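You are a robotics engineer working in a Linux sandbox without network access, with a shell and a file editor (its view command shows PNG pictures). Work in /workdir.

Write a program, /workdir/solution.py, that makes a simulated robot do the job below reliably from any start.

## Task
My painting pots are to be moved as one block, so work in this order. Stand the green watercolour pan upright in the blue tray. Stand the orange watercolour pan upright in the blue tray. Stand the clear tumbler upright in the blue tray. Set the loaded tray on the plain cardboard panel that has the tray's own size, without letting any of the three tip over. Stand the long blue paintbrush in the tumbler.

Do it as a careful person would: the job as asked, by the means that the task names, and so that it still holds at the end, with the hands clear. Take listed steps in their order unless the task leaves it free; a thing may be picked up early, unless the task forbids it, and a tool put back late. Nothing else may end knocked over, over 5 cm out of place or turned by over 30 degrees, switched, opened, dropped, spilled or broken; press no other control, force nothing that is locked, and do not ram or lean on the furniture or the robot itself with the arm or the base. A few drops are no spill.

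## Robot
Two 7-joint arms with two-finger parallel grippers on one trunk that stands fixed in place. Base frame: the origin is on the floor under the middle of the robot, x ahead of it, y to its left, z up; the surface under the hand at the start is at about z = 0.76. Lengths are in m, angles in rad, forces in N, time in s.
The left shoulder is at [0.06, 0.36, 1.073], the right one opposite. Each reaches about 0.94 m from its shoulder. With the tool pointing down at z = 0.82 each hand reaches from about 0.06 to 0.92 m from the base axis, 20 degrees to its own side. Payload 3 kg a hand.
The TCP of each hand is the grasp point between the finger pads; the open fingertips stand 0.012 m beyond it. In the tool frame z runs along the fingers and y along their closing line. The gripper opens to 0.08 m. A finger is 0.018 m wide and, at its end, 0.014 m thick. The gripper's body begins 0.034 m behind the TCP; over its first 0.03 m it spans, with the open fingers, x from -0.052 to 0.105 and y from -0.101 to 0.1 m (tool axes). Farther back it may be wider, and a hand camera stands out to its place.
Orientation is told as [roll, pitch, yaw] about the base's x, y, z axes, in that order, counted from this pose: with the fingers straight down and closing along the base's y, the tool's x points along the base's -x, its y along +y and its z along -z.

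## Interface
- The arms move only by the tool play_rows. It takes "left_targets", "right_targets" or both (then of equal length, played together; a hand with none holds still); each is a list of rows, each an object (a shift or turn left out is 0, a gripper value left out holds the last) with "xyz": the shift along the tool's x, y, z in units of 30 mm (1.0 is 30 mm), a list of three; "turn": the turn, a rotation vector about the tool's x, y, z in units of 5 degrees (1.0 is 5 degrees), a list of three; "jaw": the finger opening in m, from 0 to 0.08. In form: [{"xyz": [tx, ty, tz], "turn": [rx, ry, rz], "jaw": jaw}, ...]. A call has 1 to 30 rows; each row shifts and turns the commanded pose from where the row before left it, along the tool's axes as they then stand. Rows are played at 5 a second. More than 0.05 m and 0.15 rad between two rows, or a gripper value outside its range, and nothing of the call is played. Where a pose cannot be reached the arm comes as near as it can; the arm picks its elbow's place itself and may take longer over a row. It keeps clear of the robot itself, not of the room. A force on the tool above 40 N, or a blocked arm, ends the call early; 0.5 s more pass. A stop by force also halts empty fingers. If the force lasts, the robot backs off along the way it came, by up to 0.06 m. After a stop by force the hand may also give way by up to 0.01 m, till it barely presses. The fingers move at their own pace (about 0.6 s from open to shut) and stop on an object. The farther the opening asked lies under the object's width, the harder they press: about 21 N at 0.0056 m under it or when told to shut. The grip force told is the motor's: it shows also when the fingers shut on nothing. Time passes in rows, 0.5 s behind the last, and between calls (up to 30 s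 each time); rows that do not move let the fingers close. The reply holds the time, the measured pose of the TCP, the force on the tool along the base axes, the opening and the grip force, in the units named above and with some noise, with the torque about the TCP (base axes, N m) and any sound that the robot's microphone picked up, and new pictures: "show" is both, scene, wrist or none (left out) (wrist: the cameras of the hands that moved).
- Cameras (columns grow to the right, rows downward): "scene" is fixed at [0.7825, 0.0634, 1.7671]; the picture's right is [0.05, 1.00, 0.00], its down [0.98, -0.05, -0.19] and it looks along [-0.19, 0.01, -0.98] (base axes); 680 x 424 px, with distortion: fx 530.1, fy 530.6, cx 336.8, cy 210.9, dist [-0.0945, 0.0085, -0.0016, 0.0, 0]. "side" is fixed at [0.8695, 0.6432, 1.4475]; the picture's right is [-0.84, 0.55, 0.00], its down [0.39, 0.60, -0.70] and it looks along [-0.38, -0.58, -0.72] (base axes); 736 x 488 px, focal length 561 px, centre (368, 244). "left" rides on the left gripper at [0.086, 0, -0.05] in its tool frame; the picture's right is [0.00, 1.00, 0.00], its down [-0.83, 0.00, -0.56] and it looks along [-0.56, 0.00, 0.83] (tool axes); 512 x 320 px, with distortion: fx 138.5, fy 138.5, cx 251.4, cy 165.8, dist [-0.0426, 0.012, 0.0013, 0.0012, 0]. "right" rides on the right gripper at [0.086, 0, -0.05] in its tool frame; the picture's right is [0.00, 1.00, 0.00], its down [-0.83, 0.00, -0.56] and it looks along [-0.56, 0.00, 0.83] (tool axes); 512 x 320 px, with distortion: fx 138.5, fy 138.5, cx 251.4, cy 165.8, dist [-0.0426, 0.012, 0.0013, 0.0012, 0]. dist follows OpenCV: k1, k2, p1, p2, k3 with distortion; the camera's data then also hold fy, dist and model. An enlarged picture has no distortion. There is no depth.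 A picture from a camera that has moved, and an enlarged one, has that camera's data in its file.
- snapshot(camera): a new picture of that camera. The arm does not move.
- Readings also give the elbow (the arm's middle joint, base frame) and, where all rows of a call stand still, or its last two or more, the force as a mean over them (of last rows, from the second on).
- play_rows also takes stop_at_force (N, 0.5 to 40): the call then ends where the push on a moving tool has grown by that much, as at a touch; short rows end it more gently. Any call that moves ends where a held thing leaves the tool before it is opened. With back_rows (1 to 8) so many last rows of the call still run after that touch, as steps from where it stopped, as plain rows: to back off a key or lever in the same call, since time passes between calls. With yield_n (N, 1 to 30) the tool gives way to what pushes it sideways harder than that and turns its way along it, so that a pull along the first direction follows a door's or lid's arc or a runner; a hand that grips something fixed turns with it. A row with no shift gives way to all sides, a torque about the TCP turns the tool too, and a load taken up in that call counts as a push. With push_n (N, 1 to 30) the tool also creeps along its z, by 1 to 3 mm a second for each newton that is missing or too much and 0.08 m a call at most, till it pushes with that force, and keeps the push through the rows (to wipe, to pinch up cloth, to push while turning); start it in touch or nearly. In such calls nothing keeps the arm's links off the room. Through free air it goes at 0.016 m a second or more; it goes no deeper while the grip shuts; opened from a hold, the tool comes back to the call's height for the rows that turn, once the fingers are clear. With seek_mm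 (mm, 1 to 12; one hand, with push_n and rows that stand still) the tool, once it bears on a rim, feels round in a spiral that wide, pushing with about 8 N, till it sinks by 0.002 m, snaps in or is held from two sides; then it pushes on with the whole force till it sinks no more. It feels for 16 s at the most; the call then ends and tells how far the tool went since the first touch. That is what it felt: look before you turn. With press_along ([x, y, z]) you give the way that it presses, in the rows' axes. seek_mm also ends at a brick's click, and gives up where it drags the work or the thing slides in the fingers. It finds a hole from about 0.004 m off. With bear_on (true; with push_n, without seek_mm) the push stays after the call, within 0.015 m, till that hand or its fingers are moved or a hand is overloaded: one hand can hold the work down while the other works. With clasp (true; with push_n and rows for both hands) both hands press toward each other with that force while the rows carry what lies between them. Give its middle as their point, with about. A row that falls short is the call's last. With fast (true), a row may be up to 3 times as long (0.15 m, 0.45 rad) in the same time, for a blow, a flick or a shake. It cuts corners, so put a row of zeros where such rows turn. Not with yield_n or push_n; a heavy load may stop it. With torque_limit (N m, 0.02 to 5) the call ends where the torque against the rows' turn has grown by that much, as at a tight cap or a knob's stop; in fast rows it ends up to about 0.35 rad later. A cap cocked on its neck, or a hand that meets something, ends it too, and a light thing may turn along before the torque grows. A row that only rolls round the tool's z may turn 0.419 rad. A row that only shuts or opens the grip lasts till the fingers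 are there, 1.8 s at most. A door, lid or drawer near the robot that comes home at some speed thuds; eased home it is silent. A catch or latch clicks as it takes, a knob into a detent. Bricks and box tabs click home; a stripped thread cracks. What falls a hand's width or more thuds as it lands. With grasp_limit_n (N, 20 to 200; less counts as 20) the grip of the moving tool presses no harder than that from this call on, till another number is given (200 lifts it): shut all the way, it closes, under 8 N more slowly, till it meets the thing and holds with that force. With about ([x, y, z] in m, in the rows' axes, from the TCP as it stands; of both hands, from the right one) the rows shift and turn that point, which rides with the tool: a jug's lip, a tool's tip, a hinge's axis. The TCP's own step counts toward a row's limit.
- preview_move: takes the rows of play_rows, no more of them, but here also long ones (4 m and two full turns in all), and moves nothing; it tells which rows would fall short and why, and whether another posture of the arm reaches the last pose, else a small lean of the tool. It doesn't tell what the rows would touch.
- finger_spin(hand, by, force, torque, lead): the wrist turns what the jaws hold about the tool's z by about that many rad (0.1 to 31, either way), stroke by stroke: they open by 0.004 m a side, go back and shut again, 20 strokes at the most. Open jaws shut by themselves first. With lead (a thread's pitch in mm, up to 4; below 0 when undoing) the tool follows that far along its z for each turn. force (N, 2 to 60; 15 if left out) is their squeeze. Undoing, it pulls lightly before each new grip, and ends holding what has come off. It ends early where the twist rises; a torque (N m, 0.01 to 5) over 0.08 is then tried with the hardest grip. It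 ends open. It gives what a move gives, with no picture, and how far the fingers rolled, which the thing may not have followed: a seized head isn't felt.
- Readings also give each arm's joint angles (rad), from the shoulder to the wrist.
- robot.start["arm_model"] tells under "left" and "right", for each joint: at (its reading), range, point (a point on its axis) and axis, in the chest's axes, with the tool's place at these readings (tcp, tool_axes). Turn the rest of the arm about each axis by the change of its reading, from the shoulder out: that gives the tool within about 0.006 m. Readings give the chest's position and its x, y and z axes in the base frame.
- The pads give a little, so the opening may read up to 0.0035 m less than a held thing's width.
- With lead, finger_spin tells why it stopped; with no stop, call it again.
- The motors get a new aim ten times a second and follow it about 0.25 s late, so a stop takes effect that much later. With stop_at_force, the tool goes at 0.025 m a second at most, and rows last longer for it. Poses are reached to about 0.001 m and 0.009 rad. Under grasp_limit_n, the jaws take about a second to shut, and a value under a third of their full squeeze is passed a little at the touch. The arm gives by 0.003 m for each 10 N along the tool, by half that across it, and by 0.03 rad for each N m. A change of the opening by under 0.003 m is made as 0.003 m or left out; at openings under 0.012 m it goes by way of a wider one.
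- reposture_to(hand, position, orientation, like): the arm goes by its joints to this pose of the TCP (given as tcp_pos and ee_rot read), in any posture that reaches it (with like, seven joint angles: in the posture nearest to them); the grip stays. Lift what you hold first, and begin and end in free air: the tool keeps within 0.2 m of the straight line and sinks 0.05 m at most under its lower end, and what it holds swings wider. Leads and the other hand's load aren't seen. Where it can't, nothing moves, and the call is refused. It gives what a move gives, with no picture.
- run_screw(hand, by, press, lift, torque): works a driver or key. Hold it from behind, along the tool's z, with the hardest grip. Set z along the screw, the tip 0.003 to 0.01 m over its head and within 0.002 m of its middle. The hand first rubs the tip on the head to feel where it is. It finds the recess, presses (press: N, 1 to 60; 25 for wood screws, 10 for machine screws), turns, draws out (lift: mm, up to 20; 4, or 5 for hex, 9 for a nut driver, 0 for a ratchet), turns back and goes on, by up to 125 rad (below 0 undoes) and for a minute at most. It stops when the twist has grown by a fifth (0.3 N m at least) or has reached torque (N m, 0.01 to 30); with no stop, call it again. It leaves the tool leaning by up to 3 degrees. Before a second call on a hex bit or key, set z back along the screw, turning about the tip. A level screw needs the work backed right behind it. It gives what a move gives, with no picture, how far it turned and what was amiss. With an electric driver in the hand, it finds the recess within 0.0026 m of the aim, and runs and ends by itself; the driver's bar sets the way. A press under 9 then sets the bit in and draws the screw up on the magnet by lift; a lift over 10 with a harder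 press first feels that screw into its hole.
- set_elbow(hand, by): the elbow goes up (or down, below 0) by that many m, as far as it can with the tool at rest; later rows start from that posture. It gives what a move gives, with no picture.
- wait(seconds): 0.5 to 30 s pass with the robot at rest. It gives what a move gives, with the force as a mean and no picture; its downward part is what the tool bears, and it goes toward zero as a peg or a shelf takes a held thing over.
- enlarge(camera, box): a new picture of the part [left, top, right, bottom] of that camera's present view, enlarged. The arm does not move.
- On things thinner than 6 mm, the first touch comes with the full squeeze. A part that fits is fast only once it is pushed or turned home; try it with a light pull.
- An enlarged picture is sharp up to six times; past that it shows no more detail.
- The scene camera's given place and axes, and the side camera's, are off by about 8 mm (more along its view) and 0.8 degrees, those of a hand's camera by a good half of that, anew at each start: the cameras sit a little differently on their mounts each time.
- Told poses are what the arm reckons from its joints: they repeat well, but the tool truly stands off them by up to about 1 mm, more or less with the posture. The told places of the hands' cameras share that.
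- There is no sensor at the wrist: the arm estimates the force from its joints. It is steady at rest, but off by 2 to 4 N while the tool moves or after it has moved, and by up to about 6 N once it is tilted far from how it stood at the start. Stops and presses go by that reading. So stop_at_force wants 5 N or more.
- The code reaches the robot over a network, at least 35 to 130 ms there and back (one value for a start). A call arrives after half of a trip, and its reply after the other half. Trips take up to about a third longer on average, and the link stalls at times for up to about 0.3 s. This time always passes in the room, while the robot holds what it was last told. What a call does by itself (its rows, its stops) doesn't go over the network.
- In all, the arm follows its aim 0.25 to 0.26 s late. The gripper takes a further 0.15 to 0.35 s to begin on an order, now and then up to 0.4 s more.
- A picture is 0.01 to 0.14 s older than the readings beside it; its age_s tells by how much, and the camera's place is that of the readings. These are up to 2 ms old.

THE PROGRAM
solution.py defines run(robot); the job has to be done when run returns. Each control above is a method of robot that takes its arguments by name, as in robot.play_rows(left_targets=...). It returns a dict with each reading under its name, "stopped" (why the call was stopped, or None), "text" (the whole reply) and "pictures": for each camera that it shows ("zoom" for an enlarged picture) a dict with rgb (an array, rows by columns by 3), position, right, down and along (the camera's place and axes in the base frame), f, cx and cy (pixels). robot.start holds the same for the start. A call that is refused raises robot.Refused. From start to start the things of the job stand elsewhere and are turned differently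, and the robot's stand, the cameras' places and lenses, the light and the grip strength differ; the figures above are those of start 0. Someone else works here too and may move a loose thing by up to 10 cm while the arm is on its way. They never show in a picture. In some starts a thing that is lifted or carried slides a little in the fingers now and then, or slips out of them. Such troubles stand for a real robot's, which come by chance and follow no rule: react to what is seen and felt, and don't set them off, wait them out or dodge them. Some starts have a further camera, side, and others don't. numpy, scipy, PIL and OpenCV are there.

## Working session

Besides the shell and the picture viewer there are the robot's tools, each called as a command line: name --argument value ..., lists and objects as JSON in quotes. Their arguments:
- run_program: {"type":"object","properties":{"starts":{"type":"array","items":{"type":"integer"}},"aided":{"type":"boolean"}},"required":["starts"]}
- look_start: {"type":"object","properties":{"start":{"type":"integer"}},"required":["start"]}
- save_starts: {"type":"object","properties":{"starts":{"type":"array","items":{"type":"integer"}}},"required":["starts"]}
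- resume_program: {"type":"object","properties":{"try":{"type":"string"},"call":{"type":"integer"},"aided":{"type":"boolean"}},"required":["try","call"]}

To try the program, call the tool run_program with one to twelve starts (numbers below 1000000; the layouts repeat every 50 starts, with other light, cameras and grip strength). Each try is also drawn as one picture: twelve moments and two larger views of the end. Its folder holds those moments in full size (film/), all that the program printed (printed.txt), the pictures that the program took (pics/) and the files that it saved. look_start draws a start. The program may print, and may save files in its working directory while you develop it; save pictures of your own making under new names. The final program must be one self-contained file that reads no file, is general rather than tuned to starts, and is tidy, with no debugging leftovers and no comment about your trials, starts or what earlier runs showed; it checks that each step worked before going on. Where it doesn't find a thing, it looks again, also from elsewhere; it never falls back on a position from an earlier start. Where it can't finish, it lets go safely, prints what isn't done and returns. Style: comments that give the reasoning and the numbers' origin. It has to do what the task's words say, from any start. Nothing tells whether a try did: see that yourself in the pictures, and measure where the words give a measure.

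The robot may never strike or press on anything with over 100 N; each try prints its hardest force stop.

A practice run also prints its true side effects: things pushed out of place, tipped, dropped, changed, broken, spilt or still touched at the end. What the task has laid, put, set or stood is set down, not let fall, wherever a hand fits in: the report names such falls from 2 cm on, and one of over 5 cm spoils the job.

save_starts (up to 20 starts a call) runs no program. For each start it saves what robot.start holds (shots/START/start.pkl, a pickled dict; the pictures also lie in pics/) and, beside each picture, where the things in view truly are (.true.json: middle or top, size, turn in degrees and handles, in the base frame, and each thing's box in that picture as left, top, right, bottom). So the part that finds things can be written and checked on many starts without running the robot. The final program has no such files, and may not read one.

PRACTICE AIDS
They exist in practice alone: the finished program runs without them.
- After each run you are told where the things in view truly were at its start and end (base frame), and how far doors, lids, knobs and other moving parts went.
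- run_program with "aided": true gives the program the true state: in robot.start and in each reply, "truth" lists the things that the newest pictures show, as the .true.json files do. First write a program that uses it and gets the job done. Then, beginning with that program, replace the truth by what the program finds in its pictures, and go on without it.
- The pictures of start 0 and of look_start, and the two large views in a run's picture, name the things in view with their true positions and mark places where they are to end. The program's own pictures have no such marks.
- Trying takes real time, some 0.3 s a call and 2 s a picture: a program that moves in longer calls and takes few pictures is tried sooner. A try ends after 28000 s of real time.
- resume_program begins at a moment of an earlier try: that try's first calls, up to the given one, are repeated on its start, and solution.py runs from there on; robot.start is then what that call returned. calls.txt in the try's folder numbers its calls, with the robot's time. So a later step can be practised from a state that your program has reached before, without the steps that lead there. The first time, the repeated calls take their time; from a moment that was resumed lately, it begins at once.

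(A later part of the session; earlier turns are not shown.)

```bash
cd /workdir && cat src/20_vision.py
```

```text
# ----------------------------------------------------------------------------------------------
# Finding things: a coarse template search on a level plane, then a fit of the thing's outline
# ----------------------------------------------------------------------------------------------

def ramp(values, low, high):
    return np.clip((values - low) / (high - low), 0, 1)


def colour_map(view, kind):
    """Per-pixel measures. They are ratios of the colour channels, so light and shade drop out.
    As logarithms, red/green is about 0.75 for the table, 0.55 for orange paint, 0.25 for cardboard
    and -0.3 for green paint; green/blue is 0.45, 0.85, 0.45 and 1.0; blue/red is -1.2 for the
    table and above 0 for the tray and the brush's handle."""
    if kind not in view.maps:
        r, g, b = np.moveaxis(np.log(cv2.GaussianBlur(view.rgb, (0, 0), 0.6) + 5), -1, 0)
        red, yellow, blue = r - g, g - b, b - r
        view.maps[kind] = {
            "table": lambda: ramp(red, 0.38, 0.52) * ramp(red - yellow, -0.08, 0.08),
            "green": lambda: ramp(-red, -0.05, 0.08) * ramp(yellow, 0.1, 0.3),
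            "orange": lambda: ramp(red, 0.15, 0.3) * ramp(yellow - red, -0.2, -0.05)
            * ramp(-blue, 0.6, 0.9),
            "cardboard": lambda: ramp(-red, -0.55, -0.42) * ramp(-blue, 0.05, 0.2) * ramp(g, 3.7, 4.1),
            "blue": lambda: ramp(blue, -0.3, -0.05),
            "bluish": lambda: ramp(blue, -0.8, -0.1) * ramp(-yellow, -0.3, -0.1),
            "blueness": lambda: blue,
            "whiteness": lambda: b,
            "brightness": lambda: g,
            "darkness": lambda: -r,
        }[kind]().astype(np.float32)
    return view.maps[kind]


def circle_outline(radius, z, count=48):
    angles = np.arange(count) * 2 * np.pi / count
    normals = np.stack([np.cos(angles), np.sin(angles), 0 * angles], -1)
    return radius * normals + [0, 0, z], normals


def rectangle_outline(half, corner, z):
    """Points about 6 mm apart on the straight parts of a rectangle's sides, with their normals."""
    points, normals = [], []
    for axis, sign in itertools.product((0, 1), (-1, 1)):
        reach = half[1 - axis] - corner
        for along in np.linspace(-reach, reach, int(reach / 0.003)):
            points.append(np.insert([along, z], axis, sign * half[axis]))
            normals.append(sign * np.eye(3)[axis])
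    return np.array(points), np.array(normals)


class Shape:
    """What a thing looks like. Its frame has the origin in the middle of its foot and z up."""
    period = 0.0        # of its turn about z; 0 for a round thing
    line_width = 0.0    # its outline is a step, or else a line that wide
    least = 0.6         # share of the outline that has to show

    def coarse_map(self, view, points, step):
        return view.sample(colour_map(view, self.colour), points)

    def bands(self, x, y):
        """Where the coarse map is to be high, and where low."""
        distance = box_distance(np.stack([x, y], -1), self.half, self.corner)
        return distance < -self.slack, (distance > self.slack) & (distance < self.slack + 0.01)

    def strength(self, inner, middle, outer):
        """How clear an edge is, from the edge map just inside, on and just outside it."""
        return inner - outer

    def guesses(self, pose):
        """The poses to fit from, for a match of the template."""
        return [pose]

    def probes(self):
        """Points that have to show the thing's own colour."""
        return circle_outline(0.5 * self.half[1], self.level, 16)[0]

    def has_colour(self, view, pose):
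        values, shown = view.sample(colour_map(view, self.colour), pose(self.probes()))
        return shown.any() and values[shown].mean() > 0.5


class Pan(Shape):
    """Known by the disc of paint and the white ring of its rim."""
    half, corner, slack, level = (PAN_RADIUS,) * 2, PAN_RADIUS, 0.004, PAN_HEIGHT - 0.0003
    edge, contrast, size, line_width = "whiteness", 0.12, 0.03, 0.0022
    least = 0.7

    def __init__(self, colour):
        self.colour = colour

    def outline(self, eye):
        return circle_outline(0.0208, self.level)

    def strength(self, inner, middle, outer):
        # On the near side the pan's white wall lies next to the ring, so the paint counts most.
        return middle - 0.7 * inner - 0.3 * outer


class Tumbler(Shape):
    """The glass is clear but for its rim, which shows as a dark ring."""
    level, line_width = TUMBLER_HEIGHT - 0.0005, 0.0026
    edge, contrast, size = "darkness", 0.07, 0.05
    least = 0.7
    ring = 0.0313

    def outline(self, eye):
        return circle_outline(self.ring, self.level, 64)

    def strength(self, inner, middle, outer):
        return middle - np.maximum(inner, outer)

    def coarse_map(self, view, points, step):
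        dark, shown = view.sample(colour_map(view, "darkness"), points)
        thin = cv2.morphologyEx(dark, cv2.MORPH_TOPHAT, np.ones((5, 5), np.uint8))
        return ramp(thin, 0.03, 0.2).astype(np.float32), shown

    def bands(self, x, y):
        distance = np.abs(np.hypot(x, y) - self.ring)
        return distance < 0.0012, (distance > 0.004) & (distance < 0.008)

    def has_colour(self, view, pose):
        return True


class Tray(Shape):
    """Known by its blue silhouette: the rim on the far sides and the foot on the near ones."""
    half, corner, slack, level = TRAY_HALF, 0.01, 0.008, TRAY_HEIGHT / 2
    colour, edge, contrast, size, period = "blue", "blueness", 0.3, 0.1, np.pi

    def outline(self, eye):
        points, normals = rectangle_outline(self.half, 0.012, TRAY_HEIGHT)
        points[np.sum((eye - points) * normals, -1) > 0, 2] = 0.001
        return points, normals

    def probes(self):
        # The rim, which stays in sight when the tray is full.
        return rectangle_outline(np.subtract(self.half, 0.002), 0.012, TRAY_HEIGHT)[0]


class Panel(Shape):
    half, corner, slack, level = TRAY_HALF, 0.0, 0.004, PANEL_HEIGHT
    colour, edge, contrast, size, period = "cardboard", "brightness", 0.15, 0.1, np.pi
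    least = 0.7

    def outline(self, eye):
        return rectangle_outline(self.half, 0.004, self.level)


class Brush(Shape):
    """Known by its tapered blue handle; its x runs toward the bristles."""
    level = BRUSH_RADIUS
    colour, edge, contrast, size, period = "bluish", "blueness", 0.25, 0.125, 2 * np.pi
    profile = ((-0.112, -0.08, -0.05, -0.02, 0.025, 0.0525),        # along the handle
               (0.0017, 0.003, 0.004, 0.0047, 0.0051, 0.0042))      # its radius there

    def outline(self, eye):
        x = np.linspace(-0.106, 0.048, 24)
        radius = np.interp(x, *self.profile)
        # A round handle's silhouette lies across the line of sight.
        side = unit(np.cross(eye - [0, 0, self.level], [1.0, 0, 0]))
        slope = np.gradient(radius, x)[:, None] * [-1.0, 0, 0]
        axis = x[:, None] * [1.0, 0, 0] + [0, 0, self.level]
        ends = np.repeat([[-0.112, 0, self.level], [0.0525, 0, self.level]], 3, 0)
        ends += np.array([-0.0005, 0, 0.0005, -0.0015, 0, 0.0015])[:, None] * side
        points = np.vstack([axis + radius[:, None] * side, axis - radius[:, None] * side, ends])
        normals = np.vstack([slope + side, slope - side, np.repeat([[-1.0, 0, 0], [1, 0, 0]], 3, 0)])
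        return points, unit(normals)

    def bands(self, x, y):
        """The thick part of the handle, centred: which end is which is left to the fit."""
        along, on_axis = np.abs(x) < 0.06, np.abs(y) < 0.003
        beside = along & (np.abs(np.abs(y) - 0.011) < 0.002)
        return along & on_axis, beside | (on_axis & (np.abs(np.abs(x) - 0.105) < 0.015))

    def guesses(self, pose):
        return [pose @ Pose.level([0, 0, 0], turn) @ Pose.level([0.015, 0, 0], 0) for turn in (0, np.pi)]

    def has_colour(self, view, pose):
        """Besides the blue, ferrule and bristles have to lie at the head, and the tail be bluer."""
        head = np.linspace(0.06, 0.102, 12)[:, None] * [1.0, 0, 0] + [0, 0, self.level]
        table, shown = view.sample(colour_map(view, "table"), pose(head))
        blue = [view.sample(colour_map(view, "blueness"), pose(head * [end, 1, 1]))[0] for end in (1, -1)]
        return (super().has_colour(view, pose) and shown.any() and table[shown].mean() < 0.6
                and blue[1].mean() > blue[0][shown].mean() + 0.1)

    def probes(self):
        return np.linspace(-0.07, 0.045, 16)[:, None] * [1.0, 0, 0] + [0, 0, self.level]


SHAPES = {"green pan": Pan("green"), "orange pan": Pan("orange"), "tumbler": Tumbler(),
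          "tray": Tray(), "panel": Panel(), "brush": Brush()}


def trace_edges(view, shape, pose, reach):
    """Looks across the expected outline, `reach` m to both sides, for the thing's edge. Returns the
    outline's points, the pixels found, the directions searched and which edges are clear."""
    local, normals = shape.outline(pose.inverse()(view.pos))
    points, normals = pose(local), normals @ pose.axes.T
    pixels = view.project(points)
    eps = 1e-4
    outward = view.project(points + eps * normals) - pixels
    across = unit(outward)
    if not isinstance(shape, Brush):
        tangent = unit(view.project(points + eps * np.cross(pose.axes[:, 2], normals)) - pixels)
        across = unit(outward - tangent * np.sum(outward * tangent, -1, keepdims=True))
    scale = np.median(view.footprint(points))
    fine = max(0.33, 0.0002 / scale)        # pixels between samples
    span = int(np.ceil(max(reach / scale, 1.5) / fine))
    lag = int(round(max(shape.line_width / scale, 0.0007 / scale, 2.0 if shape.line_width else 1.4) / fine))
    offsets = np.arange(-span - lag, span + lag + 1) * fine
    where = (pixels[:, None] + offsets[:, None] * across[:, None]).astype(np.float32)
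    line = cv2.remap(colour_map(view, shape.edge), where[..., 0], where[..., 1], cv2.INTER_LINEAR,
                     borderMode=cv2.BORDER_REPLICATE)
    line = cv2.GaussianBlur(line, (2 * lag + 1, 1), lag / 4)
    strength = shape.strength(line[:, :-2 * lag], line[:, lag:-lag], line[:, 2 * lag:])
    # Of several clear edges the one nearest to the expected place wins.
    weight = 1 - 0.5 * np.linspace(-1, 1, 2 * span + 1) ** 2
    best = np.argmax(np.sqrt(np.maximum(strength, 0)) * weight ** 0.5, axis=1)
    rows = np.arange(len(best))
    for _ in range(lag):
        ahead, behind = np.minimum(best + 1, 2 * span), np.maximum(best - 1, 0)
        best = np.choose(np.argmax([strength[rows, i] for i in (best, ahead, behind)], 0),
                         (best, ahead, behind))
    clear = (strength[rows, best] > shape.contrast) & view.inside(pixels, 2)
    return local, pixels + ((best - span) * fine)[:, None] * across, across, clear


def fit(view, shape, pose, reaches, free=None):
    """Moves the pose till the outline lies on the picture's edges. `free` lists the motions allowed
    (shift and turn, base axes); by default those of a thing that stands on a level surface.
    Returns the pose and the share of the outline that lies on an edge."""
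    if free is None:
        free = np.eye(6)[[0, 1, 5] if shape.period else [0, 1]]
    free = np.asarray(free, float)
    share = 0.0
    for reach in reaches:
        local, found, across, clear = trace_edges(view, shape, pose, reach)
        if clear.mean() < 0.3:
            return pose, 0.0
        scale = view.footprint(pose(local))
        tolerance = np.maximum(0.0009, 0.8 * scale)

        def moved(amounts):
            motion = amounts @ free
            return Pose(pose.pos + motion[:3], Rotation.from_rotvec(motion[3:]).as_matrix() @ pose.axes)

        def misses(trial):
            return np.sum((view.project(trial(local)) - found) * across, -1) * scale

        for softness in (reach, reach / 2, reach / 4, 0.0):
            miss = misses(pose)
            slopes = np.stack([(misses(moved(1e-4 * e)) - miss) / 1e-4 for e in np.eye(len(free))], -1)
            weights = clear / (1 + (miss / np.maximum(tolerance, softness)) ** 2) ** 2
            normal = slopes.T @ (slopes * weights[:, None])
            # A slight damping leaves alone what the visible edges don't determine.
            damping = np.diag(1e-3 * np.sum(slopes[clear] ** 2, 0) + 1e-9)
            pose = moved(-np.linalg.solve(normal + damping, slopes.T @ (weights * miss)))
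        share = np.mean(clear & (np.abs(misses(pose)) < tolerance))
    return pose, share


def candidates(view, shape, z, area, count):
    """The best places and turns of the shape's template, for a foot at height z."""
    step = 0.0015 if isinstance(shape, Tumbler) else 0.0025
    pad = shape.size + 0.02
    points = grid(*[(low - pad, high + pad) for low, high in area], z + shape.level, step)
    values, shown = shape.coarse_map(view, points, step)
    # From afar or at a flat angle, anything may look like the thing.
    steep = unit(view.pos - points)[..., 2]
    values = values * (shown & (steep > 0.4) & (view.footprint(points) < 0.0035 * steep ** 0.5))
    cells = int(pad / step)
    x, y = np.mgrid[-cells:cells + 1, -cells:cells + 1] * step
    best, best_yaw = np.full(values.shape, -1.0, np.float32), np.zeros(values.shape)
    for yaw in np.arange(0, np.pi, np.radians(5 if isinstance(shape, Brush) else 7.5)) if shape.period else [0.0]:
        high, low = shape.bands(x * np.cos(yaw) + y * np.sin(yaw), y * np.cos(yaw) - x * np.sin(yaw))
        score = cv2.filter2D(values, -1, (high / high.sum() - low / low.sum()).astype(np.float32),
                             borderType=cv2.BORDER_CONSTANT)
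        best_yaw[score > best] = yaw
        best = np.maximum(best, score)
    best[:cells] = best[-cells:] = best[:, :cells] = best[:, -cells:] = -1
    poses = []
    for _ in range(count):
        i, j = np.unravel_index(best.argmax(), best.shape)
        if best[i, j] < 0.2:
            break
        poses.append(Pose.level([*points[i, j, :2], z], best_yaw[i, j]))
        cv2.circle(best, (int(j), int(i)), int(0.025 / step), -1, -1)
    return poses


def detect(view, shape, z, area=WORK_AREA):
    """The thing's pose and the share of its outline seen, or (None, 0) if the view doesn't show it."""
    best = None, 0.0
    for pose in candidates(view, shape, z, area, 4):
        wide = 0.014 if shape.period else 0.005
        for start in shape.guesses(pose):
            found, share = fit(view, shape, start, (wide, wide / 2, 0.003, 0.002))
            if share >= max(shape.least, best[1]) and shape.has_colour(view, found):
                best = found, share
    return best
```

```bash
cd /workdir && cat src/30_model.py
```

```text
# ----------------------------------------------------------------------------------------------
# What the arms reach and what the hands touch
# ----------------------------------------------------------------------------------------------

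TOOL_DOWN = np.diag([-1.0, 1.0, -1.0])
SIDE = {"left": 1.0, "right": -1.0}


class Grip:
    """A pose of the tool with its closing line level. The yaw isn't wrapped, so that it also tells
    how far the wrist is wound. A tilt above 0 lifts the hand's camera."""

    def __init__(self, pos, yaw, tilt=0.0):
        self.pos, self.yaw, self.tilt = np.array(pos, float), float(yaw), float(tilt)
        self.pose = Pose(pos, about_z(yaw) @ TOOL_DOWN @ about_y(tilt))

    @classmethod
    def nearest(cls, pose, yaw):
        """The grip nearest to a pose of the tool, wound like the given yaw."""
        closing = pose.axes[:, 1]
        yaw += wrap(np.arctan2(-closing[0], closing[1]) - yaw)
        fingers = pose.axes[:, 2] @ about_z(yaw)
        return cls(pose.pos, yaw, np.arctan2(-fingers[0], -fingers[2]))

    def shifted(self, by):
        return Grip(self.pos + by, self.yaw, self.tilt)

    def backed(self, distance):
        return self.shifted(-distance * self.pose.axes[:, 2])

    def backed_to(self, z):
        """Drawn back along the fingers till the TCP is at least that high."""
        return self.backed(max(z - self.pos[2], 0.0) / np.cos(self.tilt))

    def at_height(self, z):
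        return self.shifted((z - self.pos[2]) * UP)

    def toward(self, other, share):
        return Grip(self.pos + share * (other.pos - self.pos), self.yaw + share * (other.yaw - self.yaw),
                    self.tilt + share * (other.tilt - self.tilt))


def strain(hand, grip):
    """How hard a grip is for the arm with its elbow up: about 0 when easy, inf when out of reach.
    The lengths and ranges are those of robot.start["arm_model"]."""
    upper, fore, fore_offset, wrist_offset, tool_length = 0.327, 0.393, 0.212, 0.088, 0.207
    x, y, z = grip.pose.axes.T
    flange = grip.pos - tool_length * z - [0.06, 0.36 * SIDE[hand], 1.073]
    forearm = flange
    for _ in range(5):
        outward = unit(forearm - z * (forearm @ z))
        wrist = flange - wrist_offset * outward
        span = np.linalg.norm(wrist)
        dip = fore_offset + np.arccos(min((span ** 2 + fore ** 2 - upper ** 2) / (2 * span * fore), 1.0))
        line = wrist / span
        forearm = np.cos(dip) * line - np.sin(dip) * unit(UP - line * line[2])
    bend = np.arccos(np.clip(forearm @ z, -1, 1))
    rough = grip.yaw - np.arctan2(flange[1], flange[0])
    roll = SIDE[hand] * (rough + wrap(np.arctan2(-outward @ y, -outward @ x) - rough))
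    spare_reach = upper + fore - span
    spare_roll = min(roll + 3.648, 2.077 - roll)
    if spare_reach < 0.011 or spare_roll < 0.15 or span < 0.3 or bend > 2.6:
        return np.inf
    # A forearm in line with the tool makes the wrist swing about, so that counts as well.
    return (ramp(-spare_reach, -0.05, -0.011) + ramp(-spare_roll, -0.6, -0.15)
            + 2 * ramp(-bend, -0.55, -0.15))


def windings(hand, grip):
    """The same pose with the wrist wound either way, as far as the arm reaches it, with its strain."""
    yaws = (wrap(grip.yaw) + turns * 2 * np.pi for turns in (-1, 0, 1))
    grips = [Grip(grip.pos, yaw, grip.tilt) for yaw in yaws if -4.9 < yaw * SIDE[hand] < 2.6]
    return [(effort, each) for each in grips if (effort := strain(hand, each)) < np.inf]


def box(x, y, z):
    return np.mean([x, y, z], 1), np.ptp([x, y, z], axis=1) / 2


# The hand's parts in the tool's axes, measured in side views: the body (narrower at its end), the
# block opposite the camera, the camera, its stalk, and the wrist.
HAND_BODY = [box((-0.018, 0.018), (-0.101, 0.101), (-0.045, -0.034)),
             box((-0.022, 0.022), (-0.103, 0.103), (-0.125, -0.045)),
             box((-0.053, -0.02), (-0.018, 0.018), (-0.085, -0.043)),
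             box((0.072, 0.107), (-0.016, 0.016), (-0.085, -0.047)),
             box((0.02, 0.08), (-0.008, 0.008), (-0.098, -0.066)),
             box((-0.06, 0.06), (-0.09, 0.09), (-0.25, -0.11))]


def finger_boxes(opening):
    """A finger is 0.014 thick at the pad and grows outward from there to 0.026."""
    steps = ((0.009, 0.015, (-0.009, 0.012)), (0.0095, 0.021, (-0.016, -0.009)), (0.011, 0.027, (-0.034, -0.016)))
    return [box((-half, half), (side * opening / 2, side * (opening / 2 + thick)), z)
            for half, thick, z in steps for side in (-1, 1)]


def distance_to(boxes, grip, points):
    if not len(points):
        return 1.0
    centres, halves = np.swapaxes(boxes, 0, 1)
    return box_distance(grip.pose.inverse()(points)[:, None] - centres, halves).min()


def surface_points(name):
    """Points on the parts of a thing that a hand could meet, in the thing's frame."""
    if name in PANS:
        rings = [(r, PAN_HEIGHT) for r in (PAN_RADIUS, 0.011)] + [(PAN_RADIUS, 0.008)]
        return np.vstack([circle_outline(r, z, 28)[0] for r, z in rings])
    if name == "tumbler":
        return np.vstack([circle_outline(TUMBLER_FOOT_RADIUS + share * (TUMBLER_RADIUS - TUMBLER_FOOT_RADIUS),
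                                         share * TUMBLER_HEIGHT, 32)[0] for share in np.linspace(0, 1, 7)])
    if name == "tray":
        edges = ((0, TRAY_HEIGHT), (TRAY_WALL, TRAY_HEIGHT), (0, 0.0))
        return np.vstack([rectangle_outline(np.subtract(TRAY_HALF, inset), 0.002, z)[0] for inset, z in edges])
    if name == "brush":
        x = np.linspace(-BRUSH_HALF, BRUSH_HALF, 30)[:, None] * [1.0, 0, 0]
        return np.vstack([x + [0, side * BRUSH_RADIUS, 1.6 * BRUSH_RADIUS] for side in (-1, 1)])
    return np.empty((0, 3))


SURFACES = {name: surface_points(name) for name in THINGS}


def cloud(things, without=()):
    return np.vstack([np.empty((0, 3))] + [pose(SURFACES[name]) for name, pose in things.items()
                                           if name not in without])


def room(grip, opening, things, target):
    """The room that the hand has at a grip, and on its way there along the fingers. The body, which
    comes down on things, is held to 4 mm more than the fingers, which only slide past them."""
    others = cloud(things, [target])
    others = others[np.linalg.norm(others - grip.pos, axis=1) < 0.2]
    own = things[target](SURFACES[target])
    least = 1.0
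    for back in (0.0, 0.015, 0.04, 0.08):
        at = grip.backed(back)
        least = min(least, distance_to(finger_boxes(opening), at, others),
                    distance_to(HAND_BODY, at, others) - 0.004, distance_to(HAND_BODY, at, own))
    return least


def lies_in(tray, pose, radius):
    """Whether a round thing at this pose is within the tray's walls."""
    return box_distance(tray.inverse()(pose.pos)[:2], TRAY_HALF) < -0.7 * radius


def radius_of(pot):
    return PAN_RADIUS if pot in PANS else TUMBLER_FOOT_RADIUS + 0.001


def contents(things):
    tray = things.get("tray")
    return [pot for pot in POTS if tray and pot in things and lies_in(tray, things[pot], radius_of(pot))]


def after_move(things, name, pose):
    """The things' poses once one has been moved; what stands in the tray goes with it."""
    moved = dict(things, **{name: pose})
    if name == "tray":
        moved.update({pot: pose @ things["tray"].inverse() @ things[pot] for pot in contents(things)})
    return moved


# ----------------------------------------------------------------------------------------------
# Planning: where the pots stand in the tray, and which hand takes a thing how
# ----------------------------------------------------------------------------------------------

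# Openings for going round a thing and for letting it go, and the widths read while it is held.
JAWS = {"pan": (0.066, 0.049, (0.038, 0.047)), "tumbler": (0.08, 0.08, (0.056, 0.068)),
        "tray": (0.014, 0.014, (0.0012, 0.007)), "brush": (0.03, 0.03, (0.004, 0.013))}
PAN_GRASP_Z = 0.019        # fingertips 7 mm above the pan's foot, so they stay off the tray's floor
TUMBLER_GRASP_Z = 0.066    # leaves the body 15 mm above the rim
PINCH_Z = 0.022            # the whole pad on the tray's wall, the fingertips 3 mm off its floor
PINCH_TILT = 0.42          # leans the body off the tumbler and lifts the camera over its rim
PINCH_GAP = 0.045          # from the tumbler's middle to the pinch, along the tray, at that tilt
BRUSH_GRASP_X = 0.028      # the handle's thickest part: 0.14 from its end, well clear of the rim later
BRUSH_GRASP_Z = 0.0138     # fingertips 2 mm above the table
LEAST_ROOM = 0.0005


def jaws(name):
    return JAWS["pan" if name in PANS else name]


def layout_gaps(slots, closing, pinch, done):
    """All gaps in a loaded tray that is pinched by its wall at -y with the tumbler toward +x: between
    pots and walls, round the fingers as they set each pan down, and round the pinching finger."""
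    inner = np.subtract(TRAY_HALF, TRAY_WALL)
    finger = np.array([pinch + 0.001, 0.0105 - inner[1]])
    gaps = [slots["tumbler"][0] - pinch - PINCH_GAP + 0.0035]
    for pot in POTS:
        gaps.append(box_distance(slots[pot] - finger, (0.012, 0.0105)) - radius_of(pot))
        if pot not in done:
            gaps += [*(inner - radius_of(pot) - slots[pot]), *(inner - radius_of(pot) + slots[pot])]
    for a, b in itertools.combinations(POTS, 2):
        if a not in done or b not in done:
            gaps.append(np.linalg.norm(slots[a] - slots[b]) - radius_of(a) - radius_of(b) + 0.001 * (b == "tumbler"))
    half = np.array([jaws(PANS[0])[1] / 2 + 0.015, 0.009])
    for pan, other, angle in zip(PANS, PANS[::-1], closing):
        if pan not in done:
            axes = about_z(angle)[:2, :2]
            corners = slots[pan] + (half * [[1, 1], [1, -1], [-1, 1], [-1, -1]]) @ axes.T
            gaps += [*(inner - corners).ravel(), *(inner + corners).ravel()]
            if other in done or pan == PANS[1]:
                gaps.append(box_distance((slots[other] - slots[pan]) @ axes, half) - PAN_RADIUS)
    return np.array(gaps)


def best_layout(standing, guess):
    """Places for the missing pots that make the smallest gap as wide as can be. `standing` has the
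    places of the others. Returns that gap, all places, and the pinch's place along the tray."""
    def unpack(mm):
        slots = {pot: standing.get(pot, mm[2 * i:2 * i + 2] / 1000) for i, pot in enumerate(POTS)}
        return slots, mm[6:8] / 30, mm[8] / 1000

    # A pinch nearer to the tumbler twists less, which is worth a little of the gap.
    result = minimize(lambda mm: -mm[9] - 0.02 * mm[8], np.append(guess, 0.0), method="SLSQP",
                      constraints={"type": "ineq",
                                   "fun": lambda mm: 1000 * layout_gaps(*unpack(mm), standing) - mm[9]},
                      bounds=[(None, None)] * 8 + [(-50, 20), (None, 4.0)], options={"maxiter": 60, "ftol": 1e-3})
    slots, closing, pinch = unpack(result.x)
    return layout_gaps(slots, closing, pinch, standing).min(), slots, pinch


@functools.lru_cache(maxsize=None)
def layouts(standing):
    """The ways to fill the tray, given ((pot, x, y), ...) of what stands in it, in the tray's frame.
    Each is (gap, places, pinch), the pinch as (place along the tray, tumbler's end, wall's side).

    The tray is too wide for the jaws, so it is pinched by a long wall, as near to the tumbler's
    weight as the hand's body allows. The guesses (in mm) are the roomiest packing for that, with
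    3.5 mm all round, and the next best: both pans side by side, and the pinch beyond them."""
    middle, end, beside = (-6, 21, 85), (-46, -4, 47), (-29, 21, 94)
    found = []
    for (a, b, tumbler, pinch), along, across in itertools.product(
            [(middle, end, (37, -12), -7), (end, middle, (37, -12), -7),
             (beside, (-7, -21, 90), (37, 12), -45), ((-7, -21, 90), beside, (37, 12), -45)], (1, -1), (1, -1)):
        mirror = np.array([along, across])
        gap, slots, pinch = best_layout({pot: mirror * [x, y] for pot, x, y in standing},
                                        [*a[:2], *b[:2], *tumbler, a[2], b[2], pinch])
        if gap > -0.001:
            found.append((gap, {pot: mirror * slot for pot, slot in slots.items()}, (along * pinch, along, -across)))
    return found


def pinch_at(tray, x, end, side, tilt=PINCH_TILT):
    """The grip on the tray's long wall at that side, with the hand's camera toward that end."""
    return Grip(tray([x, side * (TRAY_HALF[1] - TRAY_WALL / 2), PINCH_Z]), tray.yaw + np.pi * (end > 0), tilt)


def grasps(name, things):
    """The grips by which a thing can be taken where it is, each with a cost."""
    pose = things[name]
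    if name in POTS:
        height = PAN_GRASP_Z if name in PANS else TUMBLER_GRASP_Z
        # A tilted hand reaches farther.
        return [(4 * abs(tilt), Grip(pose.pos + height * UP, yaw, tilt))
                for tilt in (0.0, -0.3, 0.3) for yaw in pose.yaw + np.radians(np.arange(0, 360, 15))]
    if name == "brush":
        return [(4 * abs(tilt) + 20 * abs(x - BRUSH_GRASP_X), Grip(pose([x, 0, BRUSH_GRASP_Z + 0.008 * abs(tilt)]),
                                                                  pose.yaw + turn, tilt))
                for x in (BRUSH_GRASP_X, -0.01) for turn in (np.pi, 0.0) for tilt in (0.0, -0.3, 0.3)]
    # Rough weights in kg, from the things' sizes: only the balance point matters.
    weights = {"tray": 0.06, "tumbler": 0.2, PANS[0]: 0.03, PANS[1]: 0.03}
    load = ["tray"] + contents(things)
    balance = np.average([pose.inverse()(things[each].pos)[0] for each in load], weights=[weights[each] for each in load])
    tilts = (PINCH_TILT,) if "tumbler" in load else (0.0, 0.3)
    return [(60 * abs(x - balance) + tilt, pinch_at(pose, x, end, side, tilt))
            for x in np.arange(-0.051, 0.052, 0.003) for end in (1, -1) for side in (1, -1) for tilt in tilts]


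def tightness(gap, wanted):
    return np.inf if gap < LEAST_ROOM else 3 * max(1 - gap / wanted, 0.0)


class Transfer:
    """One hand's way of taking a thing at `pick` and setting it down at `place`."""

    def __init__(self, cost, hand, pick, place):
        self.cost, self.hand, self.pick, self.place = cost, hand, pick, place


def usable(name, things, options, opening, hands, wanted):
    """Those of the (cost, grip) options that a hand reaches and has room for: (cost, hand, grip)."""
    found = []
    for cost, grip in options:
        reached = [(hand, effort, each) for hand in hands for effort, each in windings(hand, grip)
                   if strain(hand, each.backed_to(TRAVEL_Z)) < np.inf]
        if reached:
            cost += tightness(room(grip, opening, things, name), wanted)
            found += [(cost + effort, hand, each) for hand, effort, each in reached if cost < np.inf]
    return found


def transfers(name, things, goals, hands=HANDS, options=None):
    """The ways to bring a thing to any of the goal poses with one hand, the best first."""
    wide, release, _ = jaws(name)
    inside = name in contents(things)
    picks = usable(name, things, options or grasps(name, things), release if inside else wide, hands,
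                   0.003 if inside or name == "tray" else 0.012)
    found = []
    for goal in goals:
        there = after_move(things, name, goal)
        if name in POTS:
            # A round thing may be turned on the way, so any pick goes with any place at its tilt.
            places = usable(name, there, grasps(name, there), release, {hand for _, hand, _ in picks}, 0.003)
            found += [Transfer(cost + more + 0.15 * abs(place.yaw - pick.yaw), hand, pick, place)
                      for (cost, hand, pick), (more, same, place) in itertools.product(picks, places)
                      if hand == same and pick.tilt == place.tilt]
            continue
        for cost, hand, pick in sorted(picks, key=lambda each: each[0])[:12]:
            place = Grip.nearest(goal @ things[name].inverse() @ pick.pose, pick.yaw)
            found += [Transfer(cost + more + 0.3 * abs(place.yaw - pick.yaw), hand, pick, place)
                      for more, _, place in usable(name, there, [(0.0, place)], release, [hand], 0.003)]
    return sorted(found, key=lambda each: each.cost)


def panel_goals(panel):
    return [Pose.level(panel.pos + PANEL_HEIGHT * UP, panel.yaw + turn) for turn in (0, np.pi)]


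def slot_pose(tray, slot):
    return Pose.level(tray([*slot, TRAY_FLOOR]), tray.yaw)


def loading_plan(things):
    """The best (cost, places) with which every missing pot can be brought in and the tray then be
    carried to the panel; None if there is none where the things now are."""
    tray, inside = things["tray"], contents(things)
    standing = tuple((pot, *np.round(tray.inverse()(things[pot].pos)[:2], 4)) for pot in inside)
    best = None
    for gap, slots, pinch in layouts(standing):
        lever = abs(slots["tumbler"][0] - pinch[0]) - PINCH_GAP
        cost = 1000 * max(0.003 - gap, 0) + 100 * lever
        loaded = dict(things, **{pot: slot_pose(tray, slots[pot]) for pot in POTS if pot not in inside})
        stages = [("tray", loaded, panel_goals(things["panel"]), [(0.0, pinch_at(tray, *pinch))])]
        state = things
        for pot in (pot for pot in POTS if pot not in inside):
            stages.append((pot, state, [loaded[pot]], None))
            state = dict(state, **{pot: loaded[pot]})
        for name, state, goals, options in stages:
            if cost < (best[0] if best else np.inf):
                ways = transfers(name, state, goals, options=options)
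                cost += ways[0].cost if ways else np.inf
        if cost < (best[0] if best else np.inf):
            best = cost, slots
    return best
```

```bash
cd /workdir && cat dev/base.py dev/e2.py dev/data.py dev/lib.py dev/t7.py dev/mont.py
```

```text
import numpy as np, cv2, pickle
from scipy.spatial.transform import Rotation as Rot
R0=np.diag([-1.,1.,-1.])
def rotm(rpy): return Rot.from_euler('xyz',rpy).as_matrix()@R0
def down(yaw,tilt=0.0):
    return Rot.from_euler('z',yaw).as_matrix()@R0@Rot.from_euler('y',tilt).as_matrix()
def project(pic,P):
    P=np.atleast_2d(P)-pic['position']
    z=P@pic['along']; x=P@pic['right']/z; y=P@pic['down']/z
    if 'dist' in pic and pic['dist'] is not None:
        k1,k2,p1,p2,k3=pic['dist']; r2=x*x+y*y; g=1+k1*r2+k2*r2**2+k3*r2**3
        x,y=x*g+2*p1*x*y+p2*(r2+2*x*x), y*g+p1*(r2+2*y*y)+2*p2*x*y
    return np.c_[pic['cx']+pic['f']*x,pic['cy']+pic.get('fy',pic['f'])*y]
class B:
    def __init__(s,robot):
        s.r=robot; s.last=dict(robot.start); s.log=[]
    def up(s,rep):
        s.last.update({k:v for k,v in rep.items() if k!='pictures'}); return rep
    def pose(s,h): return np.array(s.last[h+'_tcp_pos']),rotm(s.last[h+'_ee_rot'])
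    def move(s,h,p=None,R=None,jaw=None,step=0.04,ang=0.14,**kw):
        p0,Ra=s.pose(h)
        p=p0 if p is None else np.array(p,float); R=Ra if R is None else R
        rv=Rot.from_matrix(Ra.T@R).as_rotvec()
        n=int(max(1,np.ceil(np.linalg.norm(p-p0)/step),np.ceil(np.linalg.norm(rv)/ang)))
        rows=[]
        for i in range(n):
            Ri=Ra@Rot.from_rotvec(rv*i/n).as_matrix()
            row={'xyz':list(Ri.T@(p-p0)/n/0.03),'turn':list(rv/n/np.radians(5))}
            if jaw is not None: row['jaw']=jaw
            rows.append(row)
        for i in range(0,n,30):
            rep=s.up(s.r.play_rows(**{h+'_targets':rows[i:i+30]},**kw))
            if rep['stopped']: print('STOP',rep['stopped']); break
        q,Rq=s.pose(h)
        print(h,'err',np.round((q-p)*1000,1),'rot',np.round(Rot.from_matrix(Rq@R.T).as_rotvec(),3),'F',rep.get(h+'_wrist_force'),'M',rep.get(h+'_moment'),'gap',rep.get(h+'_finger_gap'),rep.get(h+'_grip_force'),'t',rep['clock'])
        return rep
    def jaw(s,h,w,**kw):
        rep=s.up(s.r.play_rows(**{h+'_targets':[{'jaw':w}]},**kw))
        print(h,'jaw',w,rep.get(h+'_finger_gap'),rep.get(h+'_grip_force'),'t',rep['clock'])
        return rep
    def snap(s,c,tag=''):
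        rep=s.up(s.r.snapshot(camera=c)); s.log.append((tag,c,dict(s.last),rep['pictures'][c])); return rep['pictures'][c]
    def zoom(s,c,box,tag=''):
        rep=s.up(s.r.enlarge(camera=c,box=[int(b) for b in box])); s.log.append((tag,c,dict(s.last),rep['pictures']['zoom'])); return rep['pictures']['zoom']
    def zoom_at(s,c,P,half,tag=''):
        u,v=project(s.r.start['pictures'][c],P)[0]
        return s.zoom(c,[max(0,u-half),max(0,v-half),u+half,v+half],tag)
    def save(s): pickle.dump(s.log,open('log.pkl','wb'))
def truth(rep,name):
    for t in rep['truth']:
        if t['name']==name and 'centre' in t: return t
def allt(rep):
    return {t['name']:t for t in rep['truth'] if 'centre' in t}
def show(b,names):
    rep=b.up(b.r.snapshot(camera='side')); T=allt(rep)
    for n in names:
        if n in T: print('   ',n,T[n]['centre'],T[n]['yaw'],T[n]['tilt'],T[n]['foot_top_z'])
    return T
def near(a,ref,per=np.pi): return ref+(a-ref+per/2)%per-per/2
def run(robot):
    b=B(robot); T=allt(robot.start)
    tr=T['parts tray']; c=np.array(tr['centre'][:2]); yaw=near(np.radians(tr['yaw']),0)
    U=np.array([np.cos(yaw),np.sin(yaw)]); V=np.array([-U[1],U[0]])
    at=lambda u,v:c+U*u/1000+V*v/1000
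    names=['green watercolour pan','orange watercolour pan','tumbler','parts tray','art brush']
    b.move('right',(0.5,-0.35,1.0))
    for n,uv,ph in (('green watercolour pan',(-6.4,21.5),160),('orange watercolour pan',(-46.5,-4),90)):
        p=T[n]['centre']; y=near(yaw+np.radians(ph)-np.pi/2,-0.3)
        b.move('left',(p[0],p[1],0.85),down(y),jaw=0.07)
        b.move('left',(p[0],p[1],0.778),down(y),step=0.02)
        b.jaw('left',0.0)
        b.move('left',(p[0],p[1],0.83),down(y),step=0.02)
        q=at(*uv)
        b.move('left',(*q,0.83),down(y))
        b.snap('left')
        b.move('left',(*q,0.7825),down(y),step=0.01)
        b.jaw('left',0.049)
        b.move('left',(*q,0.85),down(y),step=0.02)
        show(b,[n,'parts tray']); print(q)
    b.move('left',(0.5,0.35,1.0),down(0))
    p=T['tumbler']['centre']; y=0.3
    b.move('right',(p[0],p[1],0.90),down(y),jaw=0.08)
    b.snap('right')
    b.move('right',(p[0],p[1],0.825),down(y),step=0.02)
    b.jaw('right',0.0)
    b.move('right',(p[0],p[1],0.88),down(y),step=0.02)
    q=at(37.5,-12.5)
    b.move('right',(*q,0.88),down(y),step=0.025)
    b.snap('right')
    b.move('right',(*q,0.8295),down(y),step=0.01)
    b.jaw('right',0.08)
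    b.move('right',(*q,0.92),down(y),step=0.02)
    show(b,names); print(q)
    g=at(-8,-48.5); R=down(yaw+np.pi,np.radians(24)); print(R)
    b.move('right',(*q,0.92),down(1.7))
    b.move('right',np.r_[g,0.782]-0.12*R[:,2],R,jaw=0.014)
    b.snap('right')
    b.move('right',(*g,0.782),R,step=0.015)
    b.snap('right')
    show(b,names)
    b.jaw('right',0.0)
    show(b,names)
    b.move('right',(*g,0.81),R,step=0.005)
    show(b,names)
    b.zoom_at('side',(*c,0.82),110)
    b.up(robot.wait(seconds=5))
    show(b,names)
    pn=T['cardboard panel']; yp=near(np.radians(pn['yaw']),yaw); U=np.array([np.cos(yp),np.sin(yp)]); V=np.array([-U[1],U[0]]); c=np.array(pn['centre'][:2])
    g=at(-8,-48.5); R=down(yp+np.pi,np.radians(24))
    b.move('right',(*g,0.81),R,step=0.015,ang=0.06)
    show(b,names)
    b.snap('right')
    b.move('right',(*g,0.785),R,step=0.005)
    b.jaw('right',0.014)
    b.move('right',np.r_[g,0.785]-0.12*R[:,2],R,step=0.015)
    show(b,names)
    b.save()
import pickle, glob, json, numpy as np
NAMES={'green watercolour pan':'green','orange watercolour pan':'orange','tumbler':'tumbler','parts tray':'tray','cardboard panel':'panel','art brush':'brush'}
def tdict(things): return {NAMES[t['name']]:t for t in things if t['name'] in NAMES and 'centre' in t}
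def start_pics(i):
    s=pickle.load(open(f'/workdir/shots/{i}/start.pkl','rb')); T={}
    for f in glob.glob(f'/workdir/shots/{i}/pics/*.true.json'): T.update(tdict(json.load(open(f))['things']))
    return s['pictures'],T
def run_log(d):
    log=pickle.load(open(d+'/log.pkl','rb')); T={}
    for _,_,st,_ in log: T.update(tdict(st['truth']))
    return log,T
import glob,types,sys
S=types.ModuleType('S')
for f in sorted(glob.glob('/workdir/src/*.py')): exec(compile(open(f).read(),f,'exec'),S.__dict__)
import sys; sys.path.insert(0,'dev')
from lib import S; from data import *; import time
K={'green':'green pan','orange':'orange pan'}
def things_of(T):
    return {K.get(n,n):S.Pose.level([t['centre'][0],t['centre'][1],0.76],np.radians(t['yaw'])) for n,t in T.items()}
PAN={9:(0.688,-0.287,96),12:(0.708,-0.469,-136),26:(0.619,-0.43,-66),11:(0.58,-0.35,30)}
def start_things(i):
    _,T=start_pics(i); th=things_of(T)
    if 'panel' not in th: x,y,a=PAN[i]; th['panel']=S.Pose.level([x,y,0.76],np.radians(a))
    return th
if __name__=='__main__':
    t=time.time()
    for g,s,p in S.layouts(())[::4]: print(round(g*1000,1),{k:np.round(v*1000,1).tolist() for k,v in s.items()},np.round(p,4))
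    print(time.time()-t)
    for i in range(30):
        th=start_things(i); t=time.time(); b=S.loading_plan(th)
        print(i,b and (round(b[0],1),[np.round(v*1000).tolist() for v in b[1].values()]),round(time.time()-t,1))
import sys, cv2, numpy as np
def mont(ims,cols,w=None,out='/workdir/dev/v.png'):
    ims=[cv2.imread(i) if isinstance(i,str) else i for i in ims]
    if w: ims=[cv2.resize(i,(w,int(i.shape[0]*w/i.shape[1])),interpolation=cv2.INTER_AREA if w<i.shape[1] else cv2.INTER_CUBIC) for i in ims]
    H=max(i.shape[0] for i in ims); W=max(i.shape[1] for i in ims)
    rows=(len(ims)+cols-1)//cols
    M=np.zeros((rows*H,cols*W,3),np.uint8)
    for k,i in enumerate(ims):
        if i.ndim==2: i=cv2.cvtColor(i,cv2.COLOR_GRAY2BGR)
        M[k//cols*H:k//cols*H+i.shape[0],k%cols*W:k%cols*W+i.shape[1]]=i
    cv2.imwrite(out,M)
if __name__=='__main__':
    mont(sys.argv[3:],int(sys.argv[1]),int(sys.argv[2]))
```

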